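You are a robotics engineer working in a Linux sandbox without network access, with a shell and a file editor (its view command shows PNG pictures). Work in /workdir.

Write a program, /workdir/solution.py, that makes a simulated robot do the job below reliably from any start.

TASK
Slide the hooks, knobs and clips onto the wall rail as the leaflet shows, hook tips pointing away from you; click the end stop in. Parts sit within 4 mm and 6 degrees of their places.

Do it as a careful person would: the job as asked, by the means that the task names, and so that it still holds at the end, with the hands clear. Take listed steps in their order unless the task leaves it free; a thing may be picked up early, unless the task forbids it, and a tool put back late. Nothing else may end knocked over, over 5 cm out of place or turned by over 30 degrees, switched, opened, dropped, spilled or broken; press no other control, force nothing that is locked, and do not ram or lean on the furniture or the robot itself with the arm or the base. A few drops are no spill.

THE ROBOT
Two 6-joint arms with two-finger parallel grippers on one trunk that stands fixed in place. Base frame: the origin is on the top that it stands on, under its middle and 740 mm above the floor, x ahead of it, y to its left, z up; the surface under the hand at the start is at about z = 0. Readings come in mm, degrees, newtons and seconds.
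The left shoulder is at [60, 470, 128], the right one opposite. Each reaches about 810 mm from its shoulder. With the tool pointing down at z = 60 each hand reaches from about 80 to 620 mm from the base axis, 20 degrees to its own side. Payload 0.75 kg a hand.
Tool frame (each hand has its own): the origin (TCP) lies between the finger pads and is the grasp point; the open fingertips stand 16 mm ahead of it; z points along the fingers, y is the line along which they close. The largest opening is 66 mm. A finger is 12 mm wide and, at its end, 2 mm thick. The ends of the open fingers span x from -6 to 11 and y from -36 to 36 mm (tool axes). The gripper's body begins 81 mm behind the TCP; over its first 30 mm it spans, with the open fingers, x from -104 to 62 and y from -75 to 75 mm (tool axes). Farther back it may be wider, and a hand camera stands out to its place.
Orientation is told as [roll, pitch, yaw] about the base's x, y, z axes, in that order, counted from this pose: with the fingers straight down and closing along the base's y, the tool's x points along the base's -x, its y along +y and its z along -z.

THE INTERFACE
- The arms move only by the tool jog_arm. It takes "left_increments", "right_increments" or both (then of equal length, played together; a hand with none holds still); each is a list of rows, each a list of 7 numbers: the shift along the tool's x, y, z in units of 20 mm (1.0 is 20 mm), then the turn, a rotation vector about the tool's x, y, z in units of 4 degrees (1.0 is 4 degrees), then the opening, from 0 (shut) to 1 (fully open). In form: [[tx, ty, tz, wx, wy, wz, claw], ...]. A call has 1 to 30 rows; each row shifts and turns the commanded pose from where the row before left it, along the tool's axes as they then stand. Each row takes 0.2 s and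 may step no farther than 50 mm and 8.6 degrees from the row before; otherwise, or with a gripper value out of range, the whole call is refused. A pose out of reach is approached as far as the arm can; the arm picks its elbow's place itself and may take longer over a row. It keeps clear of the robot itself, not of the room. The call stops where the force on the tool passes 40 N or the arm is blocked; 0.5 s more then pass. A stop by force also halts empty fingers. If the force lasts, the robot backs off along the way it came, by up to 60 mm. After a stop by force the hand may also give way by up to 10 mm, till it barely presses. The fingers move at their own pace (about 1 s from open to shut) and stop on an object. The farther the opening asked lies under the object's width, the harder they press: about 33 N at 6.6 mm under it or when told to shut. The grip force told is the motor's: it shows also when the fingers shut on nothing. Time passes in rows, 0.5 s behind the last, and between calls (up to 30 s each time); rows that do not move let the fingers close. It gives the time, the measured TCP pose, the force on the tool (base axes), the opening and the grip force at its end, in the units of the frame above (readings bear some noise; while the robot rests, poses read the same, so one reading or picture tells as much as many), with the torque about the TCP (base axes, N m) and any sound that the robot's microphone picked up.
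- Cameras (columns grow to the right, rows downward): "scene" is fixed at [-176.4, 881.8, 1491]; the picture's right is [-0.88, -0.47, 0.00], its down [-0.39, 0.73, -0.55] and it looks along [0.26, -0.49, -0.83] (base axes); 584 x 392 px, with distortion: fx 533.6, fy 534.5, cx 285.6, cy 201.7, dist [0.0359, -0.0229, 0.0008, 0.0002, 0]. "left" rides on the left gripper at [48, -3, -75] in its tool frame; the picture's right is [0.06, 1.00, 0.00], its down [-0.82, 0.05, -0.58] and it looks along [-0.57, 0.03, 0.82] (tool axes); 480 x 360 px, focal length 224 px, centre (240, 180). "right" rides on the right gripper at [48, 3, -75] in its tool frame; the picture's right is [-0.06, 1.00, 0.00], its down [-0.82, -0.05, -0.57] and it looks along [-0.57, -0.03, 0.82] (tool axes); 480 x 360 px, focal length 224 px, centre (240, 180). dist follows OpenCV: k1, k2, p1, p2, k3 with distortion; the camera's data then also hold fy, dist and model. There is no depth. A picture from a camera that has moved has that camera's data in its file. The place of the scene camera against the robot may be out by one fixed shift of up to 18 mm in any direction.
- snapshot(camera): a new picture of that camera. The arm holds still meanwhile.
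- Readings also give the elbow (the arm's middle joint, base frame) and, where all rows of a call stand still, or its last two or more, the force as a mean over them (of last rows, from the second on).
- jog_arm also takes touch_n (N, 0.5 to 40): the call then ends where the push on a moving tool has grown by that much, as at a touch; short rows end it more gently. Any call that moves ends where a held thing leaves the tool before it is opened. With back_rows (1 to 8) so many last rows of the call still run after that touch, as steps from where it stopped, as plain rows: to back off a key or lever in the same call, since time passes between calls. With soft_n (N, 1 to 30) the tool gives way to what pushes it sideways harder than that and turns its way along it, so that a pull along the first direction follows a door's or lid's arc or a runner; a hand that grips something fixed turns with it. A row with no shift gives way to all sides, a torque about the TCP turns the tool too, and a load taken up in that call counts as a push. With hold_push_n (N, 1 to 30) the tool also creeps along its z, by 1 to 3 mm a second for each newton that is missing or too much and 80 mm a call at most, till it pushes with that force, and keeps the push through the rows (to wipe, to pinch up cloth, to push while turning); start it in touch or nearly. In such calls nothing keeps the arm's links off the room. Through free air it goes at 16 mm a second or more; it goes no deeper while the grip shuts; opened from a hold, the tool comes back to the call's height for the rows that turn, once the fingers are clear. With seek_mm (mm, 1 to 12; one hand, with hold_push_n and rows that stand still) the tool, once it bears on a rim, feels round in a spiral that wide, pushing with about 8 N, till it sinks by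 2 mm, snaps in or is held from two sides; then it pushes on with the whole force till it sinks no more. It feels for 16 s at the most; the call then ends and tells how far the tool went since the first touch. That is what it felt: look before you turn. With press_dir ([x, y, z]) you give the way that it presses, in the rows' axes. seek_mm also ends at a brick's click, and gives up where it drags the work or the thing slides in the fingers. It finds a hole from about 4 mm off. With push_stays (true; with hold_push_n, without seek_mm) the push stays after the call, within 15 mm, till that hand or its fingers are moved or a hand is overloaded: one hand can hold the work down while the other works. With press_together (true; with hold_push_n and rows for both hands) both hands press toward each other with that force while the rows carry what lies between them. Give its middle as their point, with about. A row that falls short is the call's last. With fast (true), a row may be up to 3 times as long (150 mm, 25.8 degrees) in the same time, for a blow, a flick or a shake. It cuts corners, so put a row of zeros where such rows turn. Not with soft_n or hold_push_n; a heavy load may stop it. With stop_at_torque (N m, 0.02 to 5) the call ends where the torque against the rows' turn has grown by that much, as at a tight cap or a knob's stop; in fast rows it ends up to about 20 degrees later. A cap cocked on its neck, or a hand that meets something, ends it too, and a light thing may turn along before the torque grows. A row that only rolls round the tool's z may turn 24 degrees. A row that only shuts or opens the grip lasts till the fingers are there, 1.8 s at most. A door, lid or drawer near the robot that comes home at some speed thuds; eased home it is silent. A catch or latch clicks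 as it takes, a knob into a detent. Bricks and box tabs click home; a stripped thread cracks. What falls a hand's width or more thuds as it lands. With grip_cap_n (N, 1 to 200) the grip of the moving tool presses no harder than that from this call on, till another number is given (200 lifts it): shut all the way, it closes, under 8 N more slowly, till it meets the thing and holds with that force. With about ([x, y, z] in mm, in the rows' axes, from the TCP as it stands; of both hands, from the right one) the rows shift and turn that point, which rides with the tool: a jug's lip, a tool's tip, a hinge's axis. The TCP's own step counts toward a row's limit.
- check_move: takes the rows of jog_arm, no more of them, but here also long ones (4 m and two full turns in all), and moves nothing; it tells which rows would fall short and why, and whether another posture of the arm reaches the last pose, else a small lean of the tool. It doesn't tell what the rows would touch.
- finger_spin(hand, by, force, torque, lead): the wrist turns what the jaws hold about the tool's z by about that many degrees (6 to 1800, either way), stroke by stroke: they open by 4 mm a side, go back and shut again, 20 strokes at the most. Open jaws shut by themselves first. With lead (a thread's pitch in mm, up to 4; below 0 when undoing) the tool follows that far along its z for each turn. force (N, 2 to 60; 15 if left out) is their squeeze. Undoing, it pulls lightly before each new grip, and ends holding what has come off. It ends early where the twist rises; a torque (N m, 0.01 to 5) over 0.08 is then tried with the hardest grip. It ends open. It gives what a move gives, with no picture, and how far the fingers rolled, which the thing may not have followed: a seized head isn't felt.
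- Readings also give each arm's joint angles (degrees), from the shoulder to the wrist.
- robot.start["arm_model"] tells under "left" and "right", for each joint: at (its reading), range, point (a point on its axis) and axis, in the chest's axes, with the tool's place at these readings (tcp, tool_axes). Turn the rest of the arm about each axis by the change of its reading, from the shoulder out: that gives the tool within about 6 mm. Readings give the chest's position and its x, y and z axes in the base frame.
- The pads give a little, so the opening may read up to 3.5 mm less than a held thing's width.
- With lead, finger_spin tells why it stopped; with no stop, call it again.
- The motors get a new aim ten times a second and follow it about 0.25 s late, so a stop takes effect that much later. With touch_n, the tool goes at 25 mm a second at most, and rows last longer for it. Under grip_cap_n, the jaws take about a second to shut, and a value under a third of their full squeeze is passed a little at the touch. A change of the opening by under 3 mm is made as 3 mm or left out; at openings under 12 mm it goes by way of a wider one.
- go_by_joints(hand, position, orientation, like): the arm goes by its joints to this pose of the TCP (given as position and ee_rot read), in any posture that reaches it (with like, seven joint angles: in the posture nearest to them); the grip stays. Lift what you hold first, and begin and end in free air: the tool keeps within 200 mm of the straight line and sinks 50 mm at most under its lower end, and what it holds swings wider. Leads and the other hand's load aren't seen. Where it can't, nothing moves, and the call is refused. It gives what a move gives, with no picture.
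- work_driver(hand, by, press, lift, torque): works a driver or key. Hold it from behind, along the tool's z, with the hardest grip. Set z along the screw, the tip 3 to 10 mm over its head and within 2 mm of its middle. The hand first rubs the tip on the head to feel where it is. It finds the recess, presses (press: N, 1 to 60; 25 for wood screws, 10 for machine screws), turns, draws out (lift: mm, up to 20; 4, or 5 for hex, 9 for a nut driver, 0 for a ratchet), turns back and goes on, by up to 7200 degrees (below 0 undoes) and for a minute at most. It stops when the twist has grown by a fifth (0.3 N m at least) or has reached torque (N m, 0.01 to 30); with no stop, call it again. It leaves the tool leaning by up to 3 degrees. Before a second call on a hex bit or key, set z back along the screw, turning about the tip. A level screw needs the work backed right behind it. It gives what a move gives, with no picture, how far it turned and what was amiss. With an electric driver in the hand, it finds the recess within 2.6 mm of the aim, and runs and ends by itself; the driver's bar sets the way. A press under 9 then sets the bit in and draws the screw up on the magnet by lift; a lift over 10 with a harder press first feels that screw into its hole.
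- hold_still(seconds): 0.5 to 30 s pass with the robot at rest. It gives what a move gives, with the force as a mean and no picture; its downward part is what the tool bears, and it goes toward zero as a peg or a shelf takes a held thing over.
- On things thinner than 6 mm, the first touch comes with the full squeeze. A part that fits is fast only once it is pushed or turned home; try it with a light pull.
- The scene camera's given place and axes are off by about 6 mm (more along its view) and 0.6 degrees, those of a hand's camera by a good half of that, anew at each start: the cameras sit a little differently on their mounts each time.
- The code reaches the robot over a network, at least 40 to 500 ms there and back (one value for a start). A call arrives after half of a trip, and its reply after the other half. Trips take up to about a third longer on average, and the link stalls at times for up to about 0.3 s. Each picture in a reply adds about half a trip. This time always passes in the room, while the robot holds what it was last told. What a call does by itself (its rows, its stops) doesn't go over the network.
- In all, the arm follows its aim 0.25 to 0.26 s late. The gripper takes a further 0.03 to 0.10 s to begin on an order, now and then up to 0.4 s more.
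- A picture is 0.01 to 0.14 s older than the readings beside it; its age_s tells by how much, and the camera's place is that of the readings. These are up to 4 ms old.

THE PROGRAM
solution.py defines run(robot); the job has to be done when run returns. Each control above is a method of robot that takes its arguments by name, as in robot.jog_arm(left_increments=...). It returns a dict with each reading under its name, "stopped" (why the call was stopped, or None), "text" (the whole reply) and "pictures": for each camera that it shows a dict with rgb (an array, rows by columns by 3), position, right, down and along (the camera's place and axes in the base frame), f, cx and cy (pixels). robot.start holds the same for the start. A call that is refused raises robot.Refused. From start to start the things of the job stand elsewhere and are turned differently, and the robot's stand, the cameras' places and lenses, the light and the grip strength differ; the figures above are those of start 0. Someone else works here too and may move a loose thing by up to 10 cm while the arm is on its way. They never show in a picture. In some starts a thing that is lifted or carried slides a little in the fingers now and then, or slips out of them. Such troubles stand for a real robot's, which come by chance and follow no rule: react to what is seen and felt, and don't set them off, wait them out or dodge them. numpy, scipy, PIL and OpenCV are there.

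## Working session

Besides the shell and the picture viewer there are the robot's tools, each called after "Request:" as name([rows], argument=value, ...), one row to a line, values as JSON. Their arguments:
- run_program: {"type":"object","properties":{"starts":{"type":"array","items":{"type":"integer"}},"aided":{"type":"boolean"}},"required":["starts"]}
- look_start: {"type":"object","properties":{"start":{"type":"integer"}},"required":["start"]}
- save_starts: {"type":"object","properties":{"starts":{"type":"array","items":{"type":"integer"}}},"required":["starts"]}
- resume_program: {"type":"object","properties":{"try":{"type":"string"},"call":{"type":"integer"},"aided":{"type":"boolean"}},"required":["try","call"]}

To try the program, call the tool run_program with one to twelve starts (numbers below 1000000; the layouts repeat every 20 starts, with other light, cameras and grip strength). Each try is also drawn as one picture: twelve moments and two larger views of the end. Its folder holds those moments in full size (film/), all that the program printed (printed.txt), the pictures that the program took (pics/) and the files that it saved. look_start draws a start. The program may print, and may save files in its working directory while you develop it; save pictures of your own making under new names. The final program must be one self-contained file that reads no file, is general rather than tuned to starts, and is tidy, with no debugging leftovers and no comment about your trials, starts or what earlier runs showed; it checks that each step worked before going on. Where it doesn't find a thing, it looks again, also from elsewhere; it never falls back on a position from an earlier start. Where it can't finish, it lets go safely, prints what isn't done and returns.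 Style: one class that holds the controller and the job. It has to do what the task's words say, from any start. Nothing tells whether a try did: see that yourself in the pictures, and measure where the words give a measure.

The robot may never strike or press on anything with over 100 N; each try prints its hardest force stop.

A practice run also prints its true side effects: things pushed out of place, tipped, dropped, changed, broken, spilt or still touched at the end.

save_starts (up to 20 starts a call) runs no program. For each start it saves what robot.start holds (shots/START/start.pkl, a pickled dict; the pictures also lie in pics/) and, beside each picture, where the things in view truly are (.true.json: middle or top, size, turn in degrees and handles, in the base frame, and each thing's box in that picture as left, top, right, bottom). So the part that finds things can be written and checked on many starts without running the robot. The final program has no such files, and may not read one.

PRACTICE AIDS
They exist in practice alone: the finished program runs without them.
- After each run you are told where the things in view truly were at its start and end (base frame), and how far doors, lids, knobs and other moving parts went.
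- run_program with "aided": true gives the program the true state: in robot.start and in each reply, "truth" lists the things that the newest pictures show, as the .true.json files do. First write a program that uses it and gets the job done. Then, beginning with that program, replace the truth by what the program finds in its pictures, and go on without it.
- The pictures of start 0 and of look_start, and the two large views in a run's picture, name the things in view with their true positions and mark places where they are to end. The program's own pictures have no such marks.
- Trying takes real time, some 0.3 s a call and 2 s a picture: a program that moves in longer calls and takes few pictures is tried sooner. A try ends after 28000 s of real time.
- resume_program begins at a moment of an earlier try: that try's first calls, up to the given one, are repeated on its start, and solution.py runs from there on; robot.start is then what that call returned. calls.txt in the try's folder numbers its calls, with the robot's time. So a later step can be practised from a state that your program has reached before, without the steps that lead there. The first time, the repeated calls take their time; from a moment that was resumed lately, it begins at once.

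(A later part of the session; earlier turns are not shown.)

View /workdir/z.png

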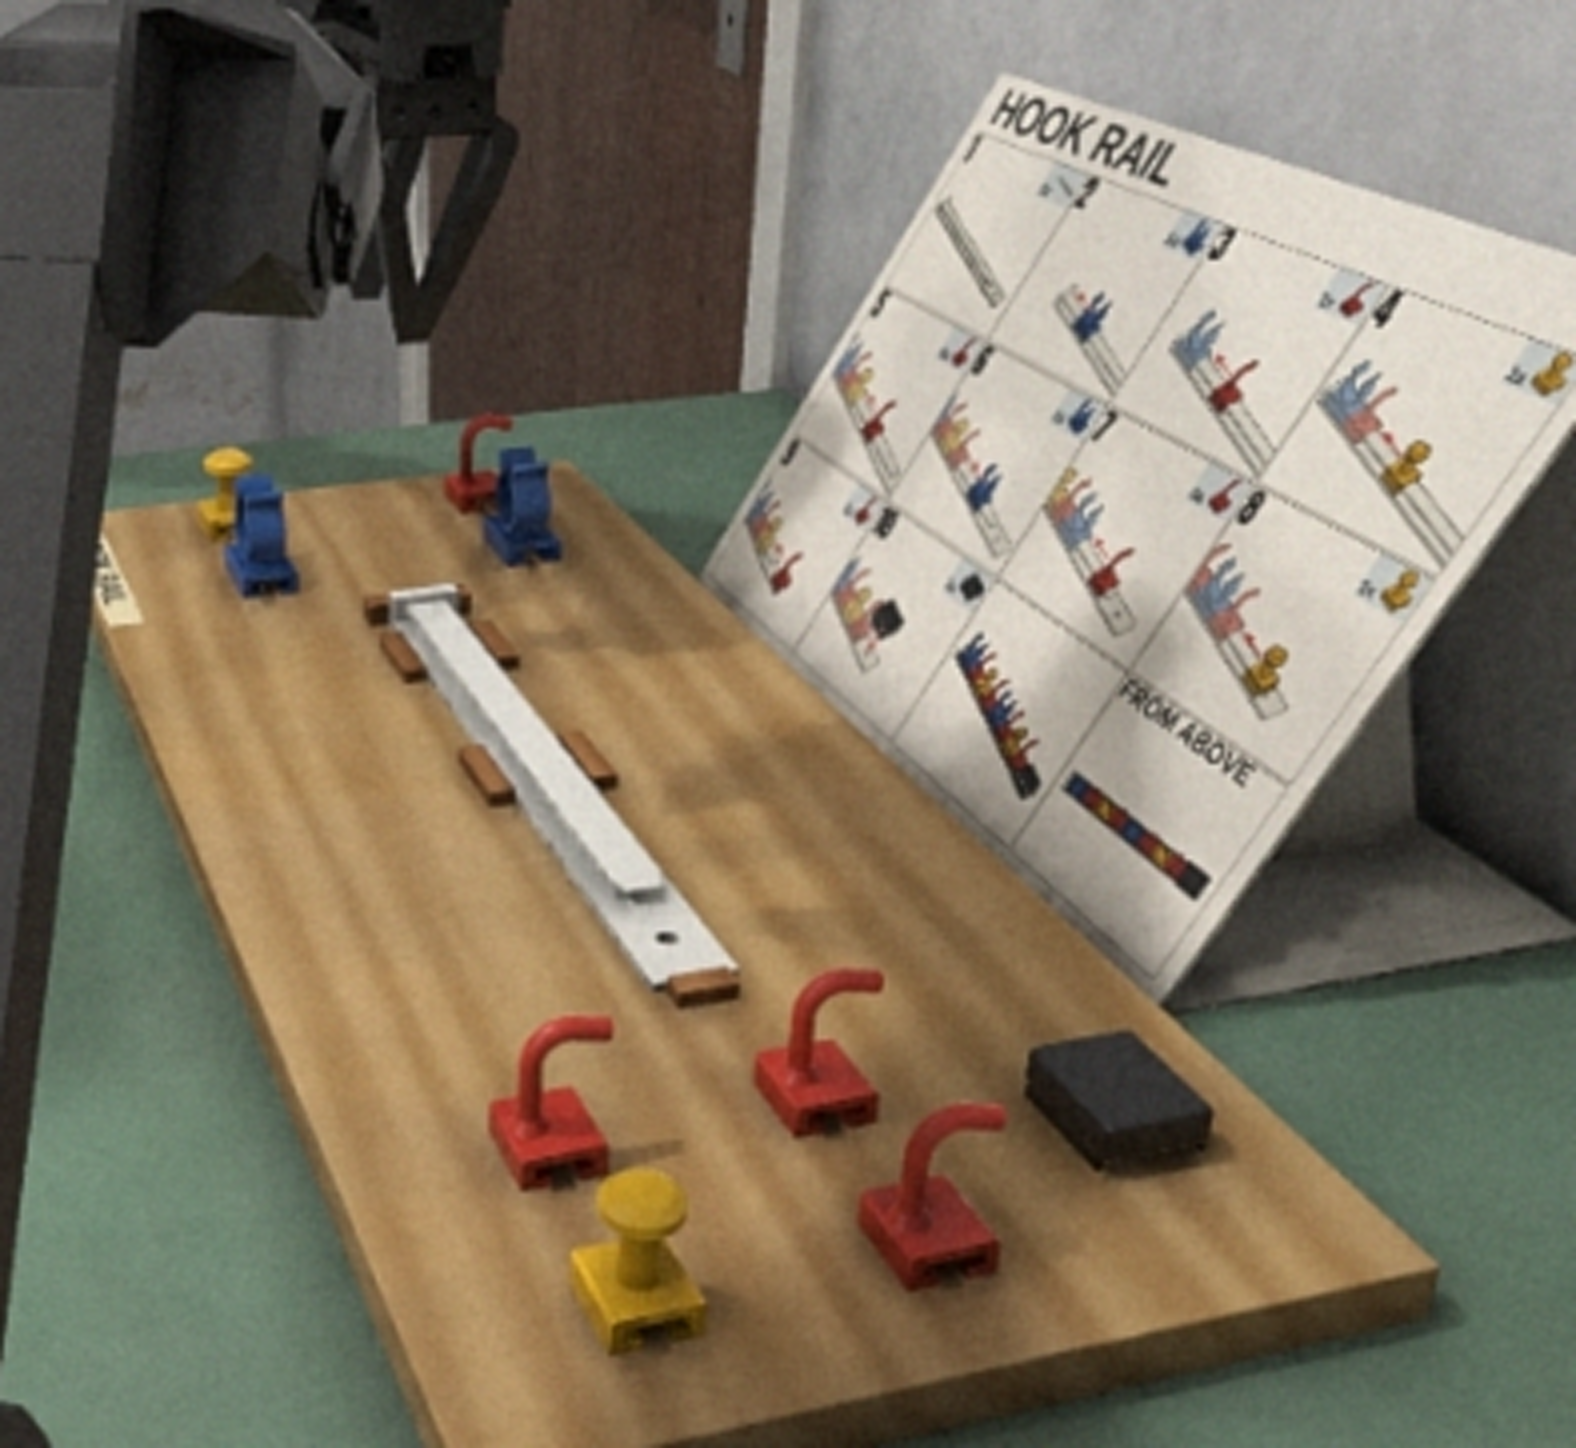

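View /workdir/m1.png

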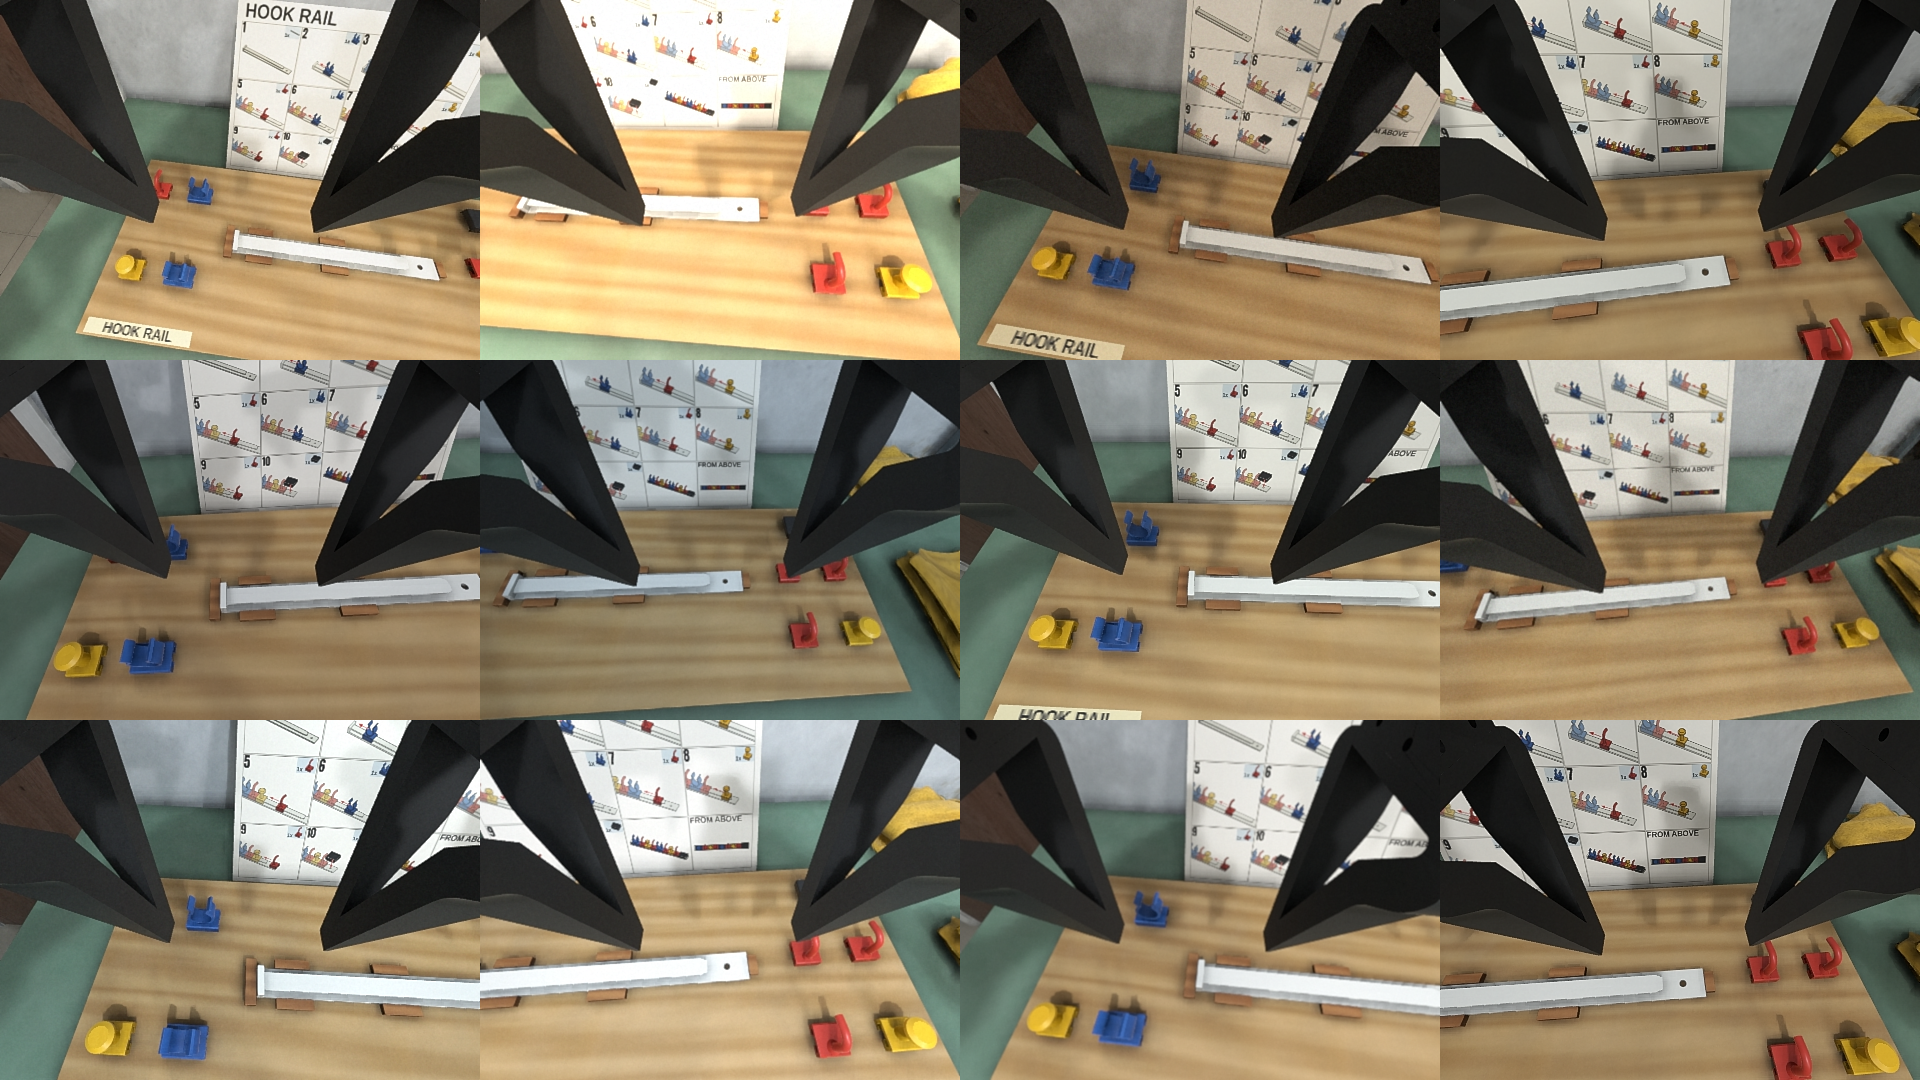

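```bash
cd /workdir; cat > solution.py <<'EOF'
import numpy as np, time, os, pickle
from scipy.spatial.transform import Rotation as Rot
R0=np.diag([-1.,1,-1])
def rpy(r): return Rot.from_euler('xyz',r,degrees=True).as_matrix()@R0
class C:
    def __init__(s,robot):
        s.r=robot; s.o=robot.start
        s.p={h:np.array(s.o[h+'_position'],float) for h in('left','right')}
        s.R={h:rpy(s.o[h+'_ee_rot']) for h in('left','right')}
        s.g={'left':1.,'right':1.}
    def go(s,h,p,r=None,g=None,step=25,hold=0,**k):
        p=np.array(p,float); R=s.R[h] if r is None else rpy(r)
        if g is not None: s.g[h]=g
        rv=Rot.from_matrix(s.R[h].T@R).as_rotvec(degrees=True)
        n=int(max(1,np.ceil(np.linalg.norm(p-s.p[h])/step),np.ceil(np.linalg.norm(rv)/6)))
        rows=[];Rc=s.R[h];d=(p-s.p[h])/n
        for i in range(n):
            rows.append([*(Rc.T@d/20),*(rv/n/4),s.g[h]]); Rc=Rc@Rot.from_rotvec(rv/n,degrees=True).as_matrix()
        rows+=[[0]*6+[s.g[h]]]*hold
        t=time.time()
        for i in range(0,len(rows),30):
            o=s.o=s.r.jog_arm(**{h+'_increments':[[float(v) for v in r] for r in rows[i:i+30]]},**k)
        s.p[h]=p;s.R[h]=R
        print(h,'cmd',p,r,'->',o[h+'_position'],o[h+'_ee_rot'],o[h+'_force'],o[h+'_opening'],o['stopped'],list(o['pictures']),'t',o['clock'],round(time.time()-t,1))
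        return o
def run(robot):
    print(os.getcwd(),os.listdir('.'),dir(robot))
    c=C(robot)
    o=c.go('right',[375,-70,150],[0,0,0]); print(o['text']); print(o.keys())
    c.go('right',[375,-70,150],[0,0,0])
    c.go('right',[375,-70,150],[0,0,0])
    o=robot.snapshot(camera='right'); print(o['text']); print(o.get('truth'))
    c.go('right',[375,-70,90],[0,0,0])
    c.go('right',[375,-70,70],[0,0,0])
    robot.snapshot(camera='right')
    for i in range(5): c.go('right',[375+i+1,-70,70],[0,0,0])
    for i in range(5): c.go('right',[380-i-1,-70,70],[0,0,0])
    c.go('right',[375,-70,110],[0,0,0])
    c.go('right',[375,-70,110],[0,0,90])
    c.go('right',[375,-70,70],[0,0,90])
    robot.snapshot(camera='right')
EOF
```

```text
(no output)
```

Request:
run_program(starts=[0], aided=true)

```text
start 0: the program ran to its end; ended at 21 s after 21 calls; force stops 0; side effects: none; picture: runs/002_start0/film.png
truly, at the start (base frame, mm): broom clip middle [455.0, 320.0, 48.0], turned -90.0 degrees; sliding hook middle [292.0, -170.0, 47.0], turned -90.0 degrees; sliding knob middle [310.0, 395.0, 43.0], turned -90.0 degrees; sliding hook middle [387.0, -245.0, 47.0], turned -90.0 degrees; broom clip middle [310.0, 320.0, 48.0], turned -90.0 degrees; sliding hook middle [387.0, -170.0, 47.0], turned -90.0 degrees; sliding knob middle [290.0, -245.0, 43.0], turned -90.0 degrees; sliding hook middle [457.0, 395.0, 47.0], turned -90.0 degrees; end stop middle [475.0, -207.0, 30.0], turned -90.0 degrees; wall rail middle [375.0, 75.0, 31.0], turned -90.0 degrees; hook rail jig board middle [375.0, 75.0, 17.0], turned -90.0 degrees; hook rail leaflet middle [648.0, 68.0, 133.0], turned -90.0 degrees
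truly, at the end (base frame, mm): broom clip middle [455.0, 320.0, 48.0], turned -90.0 degrees; sliding hook middle [292.0, -170.0, 47.0], turned -90.0 degrees; sliding knob middle [310.0, 395.0, 43.0], turned -90.0 degrees; sliding hook middle [387.0, -245.0, 47.0], turned -90.0 degrees; broom clip middle [310.0, 320.0, 48.0], turned -90.0 degrees; sliding knob middle [290.0, -245.0, 43.0], turned -90.0 degrees; sliding hook middle [457.0, 395.0, 47.0], turned -90.0 degrees; hook rail jig board middle [375.0, 75.0, 17.0], turned -90.0 degrees; wall rail middle [375.0, 75.0, 31.0], turned -90.0 degrees; hook rail leaflet middle [648.0, 68.0, 133.0], turned -90.0 degrees; folded yellow t-shirt middle [325.0, -468.0, 10.0], turned -91.0 degrees; folded yellow t-shirt middle [315.0, -472.0, 31.0], turned -89.0 degrees
d', 'centre': [375.0, 75.0, 17.0], 'size': [740.0, 310.0, 33.0], 'yaw': -90.0, 'tilt': 0, 'foot_top_z': [0.0, 33.0]}, {'name': 'wall rail', 'centre': [375.0, 75.0, 31.0], 'size': [340.0, 34.0, 19.0], 'yaw': -90.0, 'tilt': 0, 'foot_top_z': [21.0, 40.0]}, {'name': 'hook rail leaflet', 'centre': [648.0, 68.0, 133.0], 'size': [420.0, 193.0, 265.0], 'yaw': -90.0, 'tilt': 0, 'foot_top_z': [0.0, 265.0]}, {'name': 'folded yellow t-shirt', 'centre': [325.0, -468.0, 10.0], 'size': [189.0, 229.0, 21.0], 'yaw': -91.0, 'tilt': 0, 'foot_top_z': [-2.0, 22.0]}, {'name': 'folded yellow t-shirt', 'centre': [315.0, -472.0, 31.0], 'size': [189.0, 229.0, 21.0], 'yaw': -89.0, 'tilt': 0, 'foot_top_z': [21.0, 42.0]}]
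right cmd [375. -70.  90.] [0, 0, 0] -> [375.1, -69.3, 92.7] [0.1, -0.3, 0.0] [1.0, 2.1, 1.5] 66.1 None [] t 4.7 0.4
right cmd [375. -70.  70.] [0, 0, 0] -> [376.2, -67.9, 78.1] [0.6, -0.7, 0.0] [-0.1, 0.4, 1.8] 66.1 None [] t 5.5 0.2
right cmd [376. -70.  70.] [0, 0, 0] -> [375.5, -68.2, 76.3] [0.6, -0.5, 0.0] [-0.4, -1.0, 0.8] 66.1 None [] t 6.6 0.2
right cmd [377. -70.  70.] [0, 0, 0] -> [376.6, -69.0, 75.6] [0.6, -0.5, 0.0] [-1.8, -2.2, 0.2] 66.1 None [] t 7.6 0.2
right cmd [378. -70.  70.] [0, 0, 0] -> [377.5, -69.7, 75.3] [0.5, -0.4, 0.0] [0.1, -0.4, 0.3] 66.1 None [] t 8.4 0.2
right cmd [379. -70.  70.] [0, 0, 0] -> [378.7, -71.0, 74.4] [0.4, -0.4, 0.0] [-2.3, -2.8, -0.2] 66.1 None [] t 9.3 0.2
right cmd [380. -70.  70.] [0, 0, 0] -> [378.8, -71.0, 74.4] [0.5, -0.4, 0.0] [-1.8, -1.9, -0.4] 66.1 None [] t 10.2 0.2
right cmd [379. -70.  70.] [0, 0, 0] -> [379.0, -70.9, 74.5] [0.5, -0.4, 0.0] [-3.0, -3.0, 0.8] 66.1 None [] t 11.0 0.2
right cmd [378. -70.  70.] [0, 0, 0] -> [378.9, -70.9, 74.5] [0.4, -0.4, 0.0] [-1.6, -3.1, -1.3] 66.1 None [] t 11.9 0.4
right cmd [377. -70.  70.] [0, 0, 0] -> [378.5, -70.5, 74.4] [0.4, -0.3, 0.1] [-0.3, -0.5, -0.5] 66.1 None [] t 12.8 0.2
right cmd [376. -70.  70.] [0, 0, 0] -> [378.4, -70.5, 74.4] [0.4, -0.3, 0.1] [-0.8, -2.6, -0.5] 66.1 None [] t 13.6 0.2
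right cmd [375. -70.  70.] [0, 0, 0] -> [378.2, -70.5, 73.9] [0.4, -0.3, 0.1] [1.1, 1.9, 0.0] 66.1 None [] t 14.5 0.2
right cmd [375. -70. 110.] [0, 0, 0] -> [374.7, -73.7, 95.7] [-1.2, 1.0, 0.1] [-0.2, -1.6, -1.9] 66.1 None [] t 15.5 0.3
right cmd [375. -70. 110.] [0, 0, 90] -> [374.5, -71.8, 101.2] [0.7, 1.0, 89.6] [-2.0, -2.2, 0.7] 66.1 None [] t 19.1 1.5
right cmd [375. -70.  70.] [0, 0, 90] -> [376.6, -68.8, 79.5] [-0.6, -0.6, 89.7] [0.3, 1.5, 1.7] 66.1 None [] t 20.2 0.5
```

```bash
cd /workdir; ls -R runs/002_start0; cut -c1-400 runs/002_start0/printed.txt | head -70; cat runs/002_start0/calls.txt
```

```text
runs/002_start0:
calls.txt
film
film.png
pics
printed.txt
solution.py

runs/002_start0/film:
00_0s.png
01_0s.png
02_6s.png
03_6s.png
04_6s.png
05_11s.png
06_11s.png
07_19s.png
08_19s.png
09_19s.png
10_21s.png
11_21s.png

runs/002_start0/pics:
000_left.json
000_left.png
000_right.json
000_right.png
000_scene.json
000_scene.png
004_right.json
004_right.png
008_right.json
008_right.png
024_right.json
024_right.png
/workdir/runs/002_start0 ['.link', 'solution.py', 'printed.txt', 'pics'] ['Refused', '__class__', '__delattr__', '__dict__', '__dir__', '__doc__', '__eq__', '__firstlineno__', '__format__', '__ge__', '__getattr__', '__getattribute__', '__getstate__', '__gt__', '__hash__', '__init__', '__init_subclass__', '__le__', '__lt__', '__module__', '__ne__', '__new__', '__reduce__', '__reduce_ex__', '__repr_
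right cmd [375. -70. 150.] [0, 0, 0] -> [375.0, -68.4, 139.2] [-1.1, 0.7, 0.0] [3.9, 5.4, 1.7] 66.1 None [] t 1.4 0.4
clock: 1.4
left_position: [368.7, 349.9, 286.7]
left_ee_rot: [0.3, 0.5, 0.0]
left_force: [0.5, -0.3, -0.6]
left_ft_torque: [-0.05, -0.09, 0.01]
left_opening: 66.1
left_finger_force: 0.0
left_joint angles: [21.4, -4.0, 0.0, 83.5, -0.1, 101.1, 21.3]
left_elbow: [96.1, 455.9, 431.1]
right_position: [375.0, -68.4, 139.2]
right_ee_rot: [-1.1, 0.7, 0.0]
right_force: [3.9, 5.4, 1.7]
right_ft_torque: [-0.08, 0.07, -0.02]
right_opening: 66.1
right_finger_force: 0.0
right_joint angles: [51.9, 33.4, 0.0, 57.9, -0.1, 90.0, 51.9]
right_elbow: [191.9, -300.9, 346.0]
right joints allow a turn about the tool's z of: [120.0, -220.0]
chest position: [-0.1, 0.1, 127.9]
chest axes: [[1.0, 0.0, 0.0], [0.0, 1.0, 0.0], [0.0, 0.0, 1.0]]
dict_keys(['stopped', 'text', 'clock', 'left_position', 'left_ee_rot', 'left_force', 'left_ft_torque', 'left_opening', 'left_finger_force', 'left_joint angles', 'left_elbow', 'right_position', 'right_ee_rot', 'right_force', 'right_ft_torque', 'right_opening', 'right_finger_force', 'right_joint angles', 'right_elbow', "right joints allow a turn about the tool's z of", 'chest position', 'chest axes'
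right cmd [375. -70. 150.] [0, 0, 0] -> [375.1, -68.4, 138.8] [-1.0, 0.6, 0.0] [3.4, 5.2, 0.9] 66.1 None [] t 2.3 0.2
right cmd [375. -70. 150.] [0, 0, 0] -> [375.1, -68.5, 138.9] [-1.0, 0.6, 0.0] [3.2, 4.1, 0.5] 66.1 None [] t 3.2 0.3
taken
[{'name': 'broom clip', 'centre': [455.0, 320.0, 48.0], 'size': [44.0, 30.0, 54.0], 'yaw': -90.0, 'tilt': 0, 'foot_top_z': [21.0, 75.0]}, {'name': 'sliding hook', 'centre': [292.0, -170.0, 47.0], 'size': [32.0, 34.0, 53.0], 'yaw': -90.0, 'tilt': 0, 'foot_top_z': [21.0, 74.0]}, {'name': 'sliding knob', 'centre': [310.0, 395.0, 43.0], 'size': [32.0, 30.0, 44.0], 'yaw': -90.0, 'tilt': 0, 'foot_top_z'
right cmd [375. -70.  90.] [0, 0, 0] -> [375.1, -69.3, 92.7] [0.1, -0.3, 0.0] [1.0, 2.1, 1.5] 66.1 None [] t 4.7 0.4
right cmd [375. -70.  70.] [0, 0, 0] -> [376.2, -67.9, 78.1] [0.6, -0.7, 0.0] [-0.1, 0.4, 1.8] 66.1 None [] t 5.5 0.2
right cmd [376. -70.  70.] [0, 0, 0] -> [375.5, -68.2, 76.3] [0.6, -0.5, 0.0] [-0.4, -1.0, 0.8] 66.1 None [] t 6.6 0.2
right cmd [377. -70.  70.] [0, 0, 0] -> [376.6, -69.0, 75.6] [0.6, -0.5, 0.0] [-1.8, -2.2, 0.2] 66.1 None [] t 7.6 0.2
right cmd [378. -70.  70.] [0, 0, 0] -> [377.5, -69.7, 75.3] [0.5, -0.4, 0.0] [0.1, -0.4, 0.3] 66.1 None [] t 8.4 0.2
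right cmd [379. -70.  70.] [0, 0, 0] -> [378.7, -71.0, 74.4] [0.4, -0.4, 0.0] [-2.3, -2.8, -0.2] 66.1 None [] t 9.3 0.2
right cmd [380. -70.  70.] [0, 0, 0] -> [378.8, -71.0, 74.4] [0.5, -0.4, 0.0] [-1.8, -1.9, -0.4] 66.1 None [] t 10.2 0.2
right cmd [379. -70.  70.] [0, 0, 0] -> [379.0, -70.9, 74.5] [0.5, -0.4, 0.0] [-3.0, -3.0, 0.8] 66.1 None [] t 11.0 0.2
right cmd [378. -70.  70.] [0, 0, 0] -> [378.9, -70.9, 74.5] [0.4, -0.4, 0.0] [-1.6, -3.1, -1.3] 66.1 None [] t 11.9 0.4
right cmd [377. -70.  70.] [0, 0, 0] -> [378.5, -70.5, 74.4] [0.4, -0.3, 0.1] [-0.3, -0.5, -0.5] 66.1 None [] t 12.8 0.2
right cmd [376. -70.  70.] [0, 0, 0] -> [378.4, -70.5, 74.4] [0.4, -0.3, 0.1] [-0.8, -2.6, -0.5] 66.1 None [] t 13.6 0.2
right cmd [375. -70.  70.] [0, 0, 0] -> [378.2, -70.5, 73.9] [0.4, -0.3, 0.1] [1.1, 1.9, 0.0] 66.1 None [] t 14.5 0.2
right cmd [375. -70. 110.] [0, 0, 0] -> [374.7, -73.7, 95.7] [-1.2, 1.0, 0.1] [-0.2, -1.6, -1.9] 66.1 None [] t 15.5 0.3
right cmd [375. -70. 110.] [0, 0, 90] -> [374.5, -71.8, 101.2] [0.7, 1.0, 89.6] [-2.0, -2.2, 0.7] 66.1 None [] t 19.1 1.5
right cmd [375. -70.  70.] [0, 0, 90] -> [376.6, -68.8, 79.5] [-0.6, -0.6, 89.7] [0.3, 1.5, 1.7] 66.1 None [] t 20.2 0.5
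1 1.4 s jog_arm
2 2.3 s jog_arm
3 3.2 s jog_arm
4 3.3 s snapshot
5 4.7 s jog_arm
6 5.5 s jog_arm
7 5.7 s snapshot
8 6.6 s jog_arm
9 7.6 s jog_arm
10 8.4 s jog_arm
11 9.3 s jog_arm
12 10.2 s jog_arm
13 11.0 s jog_arm
14 11.9 s jog_arm
15 12.8 s jog_arm
16 13.6 s jog_arm
17 14.5 s jog_arm
18 15.5 s jog_arm
19 19.1 s jog_arm
20 20.2 s jog_arm
21 20.4 s snapshot
```

View /workdir/runs/002_start0/film.png

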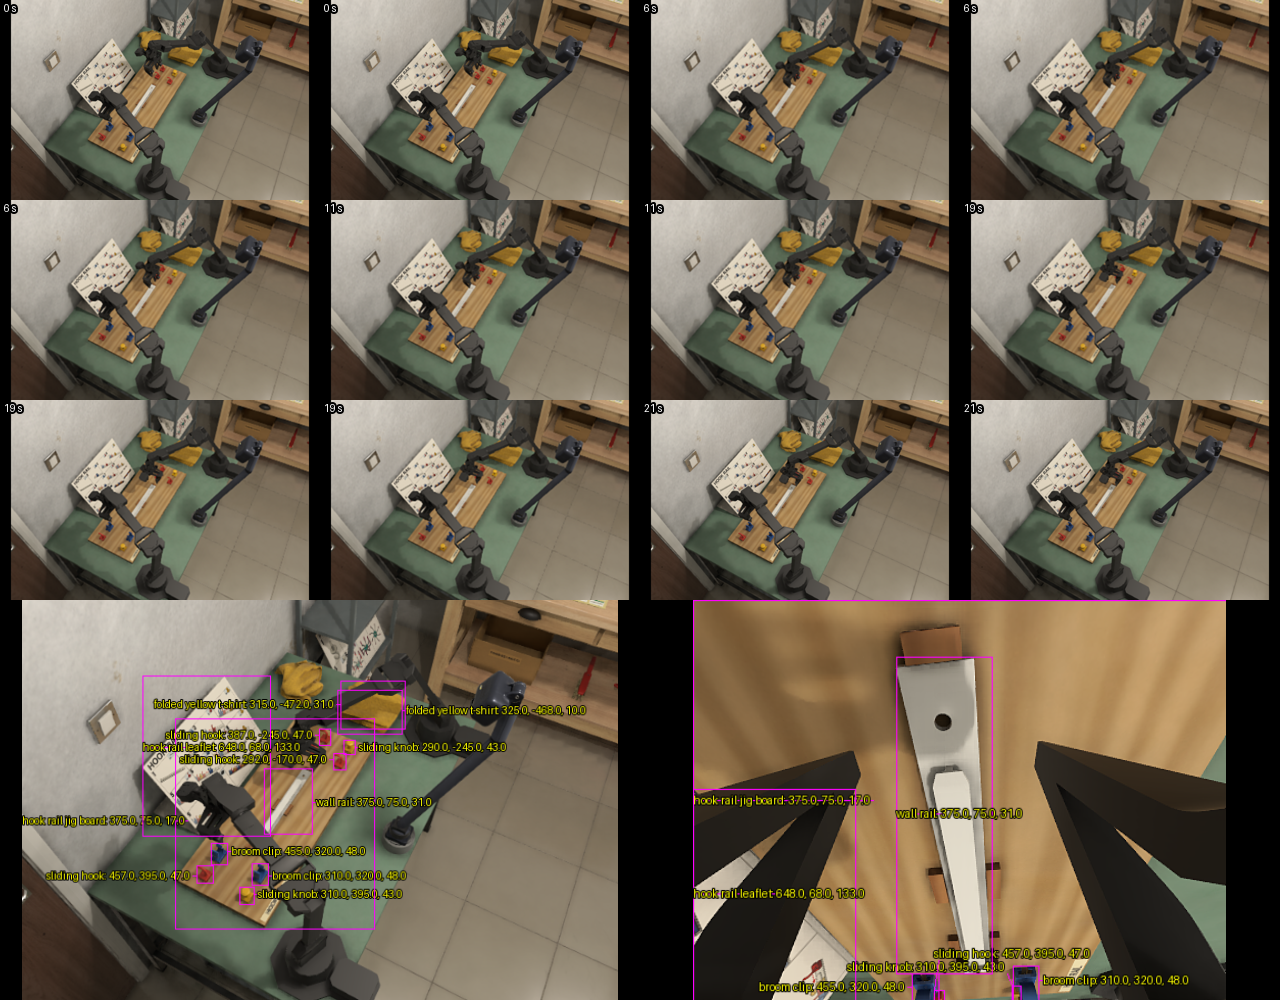

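```bash
cd /workdir; python3 -c "
import cv2,numpy as np
a=cv2.imread('runs/002_start0/pics/008_right.png');b=cv2.imread('runs/002_start0/pics/024_right.png')
cv2.imwrite('z.png',cv2.resize(np.hstack([a,b]),None,fx=2,fy=2,interpolation=cv2.INTER_CUBIC))
"; cat runs/002_start0/pics/024_right.json; ls -la runs/002_start0/.link
```

```text
{"position": [372.8, -117.0, 153.0], "right": [-0.9978, 0.0657, -0.0103], "down": [0.0473, 0.8098, 0.5849], "along": [0.0468, 0.583, -0.8111], "f": 224.2, "cx": 240.0, "cy": 180.0, "age_s": 0.039}ls: cannot access 'runs/002_start0/.link': No such file or directory
```

View /workdir/z.png

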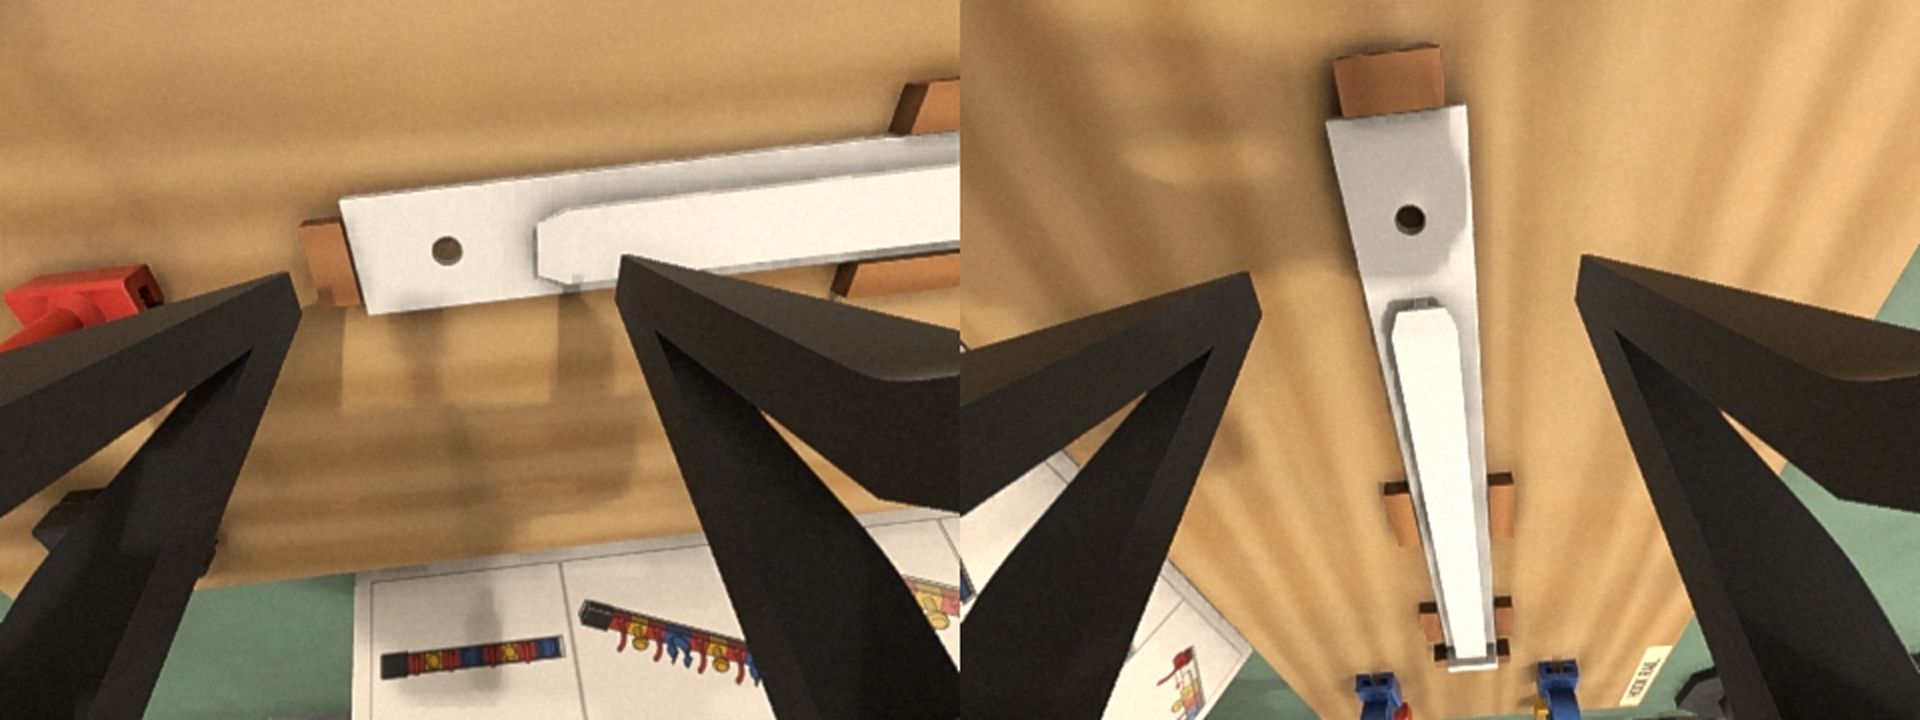

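```bash
cd /workdir; mkdir -p dev; cat > dev/ex.py <<'EOF'
import numpy as np, time, os, pickle
from scipy.spatial.transform import Rotation as Rot
R0=np.diag([-1.,1,-1])
def rpy(r): return Rot.from_euler('xyz',r,degrees=True).as_matrix()@R0
class C:
    def __init__(s,robot):
        s.r=robot; s.o=robot.start; s.n=0
        s.p={h:np.array(s.o[h+'_position'],float) for h in('left','right')}
        s.R={h:rpy(s.o[h+'_ee_rot']) for h in('left','right')}
        s.g={'left':1.,'right':1.}
    def go(s,h,p,r=None,g=None,step=25,hold=0,quiet=False,**k):
        p=np.array(p,float); R=s.R[h] if r is None else rpy(r)
        if g is not None: s.g[h]=g
        rv=Rot.from_matrix(s.R[h].T@R).as_rotvec(degrees=True)
        n=int(max(1,np.ceil(np.linalg.norm(p-s.p[h])/step),np.ceil(np.linalg.norm(rv)/6)))
        rows=[];Rc=s.R[h];d=(p-s.p[h])/n
        for i in range(n):
            rows.append([*(Rc.T@d/20),*(rv/n/4),s.g[h]]); Rc=Rc@Rot.from_rotvec(rv/n,degrees=True).as_matrix()
        rows+=[[0]*6+[s.g[h]]]*hold
        for i in range(0,len(rows),30):
            o=s.o=s.r.jog_arm(**{h+'_increments':[[float(v) for v in r] for r in rows[i:i+30]]},**k)
        s.p[h]=p;s.R[h]=R
        if not quiet: print(h,'cmd',p,r,'->',o[h+'_position'],o[h+'_ee_rot'],o[h+'_force'],o[h+'_opening'],o['stopped'],'t',o['clock'])
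        return o
    def snap(s,h,name):
        o=s.r.snapshot(camera=h)
        d={k:v for k,v in s.o.items() if k not in('pictures',)}
        d['pic']=o['pictures'][h]; d['truth']=o.get('truth'); d['hand']=h
        pickle.dump(d,open(f'{name}.pkl','wb'))
        return o
EOF
cat > solution.py <<'EOF'
import sys; sys.path.insert(0,'/workdir/dev')
from ex import *
def run(robot):
    c=C(robot); h='right'
    c.go('left',[300,420,280],[0,0,0])
    c.go(h,[470,0,170],[0,-15,0]); c.snap(h,'leaf1')
    c.go(h,[480,110,130],[0,-15,0]); c.snap(h,'leaf2')
    c.go(h,[480,30,110],[0,-15,0]); c.snap(h,'leaf3')
    c.go(h,[470,-30,110],[0,-15,0]); c.snap(h,'leaf4')
    c.go(h,[375,-60,150],[0,0,0])
    c.go(h,[375,-60,150],[0,0,90])
    c.go(h,[375,-50,150],[0,-25,90])
    c.go(h,[375,-40,68],[0,-25,90]); c.snap(h,'rail1')
    c.go(h,[375,-50,130],[0,0,90]); c.snap(h,'rail2')
    c.go(h,[470,-200,140],[0,0,90])
    c.go(h,[470,-200,70],[0,0,90]); c.snap(h,'stop1')
    c.go(h,[470,-220,80],[0,-35,90]);
    c.go(h,[470,-220,55],[0,-35,90]); c.snap(h,'stop2')
    c.go(h,[387,-290,130],[0,-35,90]);
    c.go(h,[387,-255,55],[0,-35,90]); c.snap(h,'hook1')
    c.go(h,[387,-290,130],[0,-35,90]);
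    c.go(h,[290,-290,130],[0,-35,90]);
    c.go(h,[290,-255,55],[0,-35,90]); c.snap(h,'knob1')
    c.go(h,[290,-290,130],[0,-35,90]);
    c.go(h,[290,-245,140],[0,0,90]);
    c.go(h,[290,-245,60],[0,0,90]); c.snap(h,'knob2')
    c.go(h,[290,-245,140],[0,0,90]);
    c.go(h,[292,-170,140],[0,0,90]);
    c.go(h,[292,-170,60],[0,0,90]); c.snap(h,'hook2')
    c.go(h,[292,-170,140],[0,0,90]);
    c.go(h,[292,-170,140],[0,0,0]);
    c.go(h,[292,-170,60],[0,0,0]); c.snap(h,'hook3')
    c.go(h,[292,-170,140],[0,0,0]);
    c.go(h,[260,-170,140],[0,-35,0]);
    c.go(h,[280,-170,55],[0,-35,0]); c.snap(h,'hook4')
    c.go(h,[260,-170,160],[0,-35,0]);
    c.go(h,[375,-60,160],[0,-30,0]);
    c.go(h,[385,-55,62],[0,-30,0]); c.snap(h,'rail3')
    c.go(h,[350,-100,200],[0,0,0]);
    c.go(h,[300,-300,200],[0,0,0]);
    h='left'
    c.go(h,[310,320,160],[0,0,0]); c.snap(h,'clip0')
    c.go(h,[310,320,95],[0,0,0]); c.snap(h,'clip1')
    c.go(h,[270,320,120],[0,-35,0]);
    c.go(h,[275,320,65],[0,-35,0]); c.snap(h,'clip2')
    c.go(h,[270,320,150],[0,-35,0]);
    c.go(h,[310,320,150],[0,0,90]);
    c.go(h,[310,320,65],[0,0,90]); c.snap(h,'clip3')
    c.go(h,[310,320,150],[0,0,90]);
    c.go(h,[310,280,150],[0,-35,90]);
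    c.go(h,[310,295,60],[0,-35,90]); c.snap(h,'clip4')
    c.go(h,[310,280,150],[0,-35,90]);
    c.go(h,[375,220,150],[0,0,90]);
    c.go(h,[375,230,75],[0,0,90]); c.snap(h,'end1')
    c.go(h,[375,220,150],[0,0,90]);
    c.go(h,[375,220,150],[0,0,0]);
    c.go(h,[375,220,75],[0,0,0]); c.snap(h,'end2')
    c.go(h,[375,220,150],[0,0,0]);
EOF
```

```text
(no output)
```

Request:
run_program(starts=[0], aided=true)

```text
start 0: the program ran to its end; ended at 96 s after 75 calls; force stops 0; side effects: none; picture: runs/003_start0/film.png
truly, at the start (base frame, mm): broom clip middle [455.0, 320.0, 48.0], turned -90.0 degrees; sliding hook middle [292.0, -170.0, 47.0], turned -90.0 degrees; sliding knob middle [310.0, 395.0, 43.0], turned -90.0 degrees; sliding hook middle [387.0, -245.0, 47.0], turned -90.0 degrees; broom clip middle [310.0, 320.0, 48.0], turned -90.0 degrees; sliding hook middle [387.0, -170.0, 47.0], turned -90.0 degrees; sliding knob middle [290.0, -245.0, 43.0], turned -90.0 degrees; sliding hook middle [457.0, 395.0, 47.0], turned -90.0 degrees; end stop middle [475.0, -207.0, 30.0], turned -90.0 degrees; wall rail middle [375.0, 75.0, 31.0], turned -90.0 degrees; hook rail jig board middle [375.0, 75.0, 17.0], turned -90.0 degrees; hook rail leaflet middle [648.0, 68.0, 133.0], turned -90.0 degrees
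truly, at the end (base frame, mm): broom clip middle [455.0, 320.0, 48.0], turned -90.0 degrees; sliding hook middle [292.0, -170.0, 47.0], turned -90.0 degrees; sliding knob middle [310.0, 395.0, 43.0], turned -90.0 degrees; sliding hook middle [387.0, -245.0, 47.0], turned -90.0 degrees; broom clip middle [310.0, 320.0, 48.0], turned -90.0 degrees; sliding hook middle [387.0, -170.0, 47.0], turned -90.0 degrees; sliding knob middle [290.0, -245.0, 43.0], turned -90.0 degrees; sliding hook middle [457.0, 395.0, 47.0], turned -90.0 degrees; end stop middle [475.0, -207.0, 30.0], turned -90.0 degrees; wall rail middle [375.0, 75.0, 31.0], turned -90.0 degrees; hook rail jig board middle [375.0, 75.0, 17.0], turned -90.0 degrees; folded yellow t-shirt middle [315.0, -472.0, 31.0], turned -89.0 degrees; hook rail leaflet middle [648.0, 68.0, 133.0], turned -90.0 degrees; folded yellow t-shirt middle [325.0, -468.0, 10.0], turned -91.0 degrees
[173.7, -317.5, 281.9] [0.4, -24.6, -0.1] [0.7, -1.7, -2.7] 66.1 None t 55.7
right cmd [375. -60. 160.] [0, -30, 0] -> [281.6, -208.3, 263.6] [-0.1, -19.6, 0.2] [-1.1, -2.5, -1.5] 66.1 None t 57.8
right cmd [385. -55.  62.] [0, -30, 0] -> [279.7, -201.8, 172.0] [0.5, -19.5, -0.2] [1.0, 0.7, 2.6] 66.1 None t 59.2
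right cmd [ 350. -100.  200.] [0, 0, 0] -> [267.6, -244.9, 304.8] [0.2, 10.2, 0.2] [-1.5, -1.9, -1.7] 66.1 None t 61.3
right cmd [ 300. -300.  200.] [0, 0, 0] -> [223.7, -444.0, 317.2] [0.8, 10.5, 0.5] [1.6, 0.9, 2.0] 66.1 None t 63.8
left cmd [310. 320. 160.] [0, 0, 0] -> [310.6, 319.5, 166.0] [-0.4, -0.5, -0.1] [0.9, -0.2, 2.5] 66.1 None t 65.9
left cmd [310. 320.  95.] [0, 0, 0] -> [310.5, 318.8, 100.7] [-0.3, -0.5, -0.1] [0.4, 0.0, 2.2] 66.1 None t 67.4
left cmd [270. 320. 120.] [0, -35, 0] -> [271.4, 318.3, 119.8] [0.4, -35.1, -0.1] [1.6, -2.0, 0.0] 66.1 None t 69.7
left cmd [275. 320.  65.] [0, -35, 0] -> [277.3, 318.6, 69.1] [-0.5, -35.7, 0.4] [-0.8, -0.2, 0.5] 66.1 None t 70.9
left cmd [270. 320. 150.] [0, -35, 0] -> [269.3, 321.9, 143.5] [1.0, -34.9, -0.5] [0.5, -0.1, -1.9] 66.1 None t 72.7
left cmd [310. 320. 150.] [0, 0, 90] -> [309.4, 320.0, 151.0] [-0.5, -0.3, 89.1] [-1.8, 1.1, -0.9] 66.1 None t 76.6
left cmd [310. 320.  65.] [0, 0, 90] -> [313.9, 319.9, 70.7] [-0.7, 0.1, 89.7] [0.7, -0.5, 1.9] 66.1 None t 78.0
left cmd [310. 320. 150.] [0, 0, 90] -> [310.4, 321.1, 144.1] [0.7, -0.8, 89.7] [0.5, -0.4, -1.5] 66.1 None t 79.7
left cmd [310. 280. 150.] [0, -35, 90] -> [310.9, 281.1, 151.7] [-0.3, -34.8, 89.9] [-1.3, 2.2, 0.0] 66.1 None t 81.6
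left cmd [310. 295.  60.] [0, -35, 90] -> [313.1, 293.3, 66.5] [-0.7, -34.8, 90.0] [1.3, -0.3, 1.7] 66.1 None t 83.0
left cmd [310. 280. 150.] [0, -35, 90] -> [311.4, 281.0, 142.4] [0.4, -36.5, 89.6] [-0.2, -1.5, -1.0] 66.1 None t 84.7
left cmd [375. 220. 150.] [0, 0, 90] -> [372.9, 222.2, 144.7] [0.8, -1.6, 90.0] [-1.3, 1.3, -1.1] 66.1 None t 86.8
left cmd [375. 230.  75.] [0, 0, 90] -> [377.0, 229.7, 81.6] [-0.8, -0.1, 90.0] [0.0, -0.5, 0.9] 66.1 None t 88.4
left cmd [375. 220. 150.] [0, 0, 90] -> [374.5, 220.7, 136.8] [0.8, -1.4, 90.0] [0.3, 0.3, -1.6] 66.1 None t 90.0
left cmd [375. 220. 150.] [0, 0, 0] -> [375.3, 218.9, 141.5] [1.0, 0.7, 0.3] [2.6, -2.3, 0.1] 66.1 None t 93.7
left cmd [375. 220.  75.] [0, 0, 0] -> [377.0, 217.6, 81.0] [-0.1, -0.7, 0.1] [0.9, -0.7, 0.5] 66.1 None t 95.0
left cmd [375. 220. 150.] [0, 0, 0] -> [374.7, 219.6, 138.6] [1.1, 0.9, 0.2] [0.5, 0.5, -2.3] 66.1 None t 96.4
```

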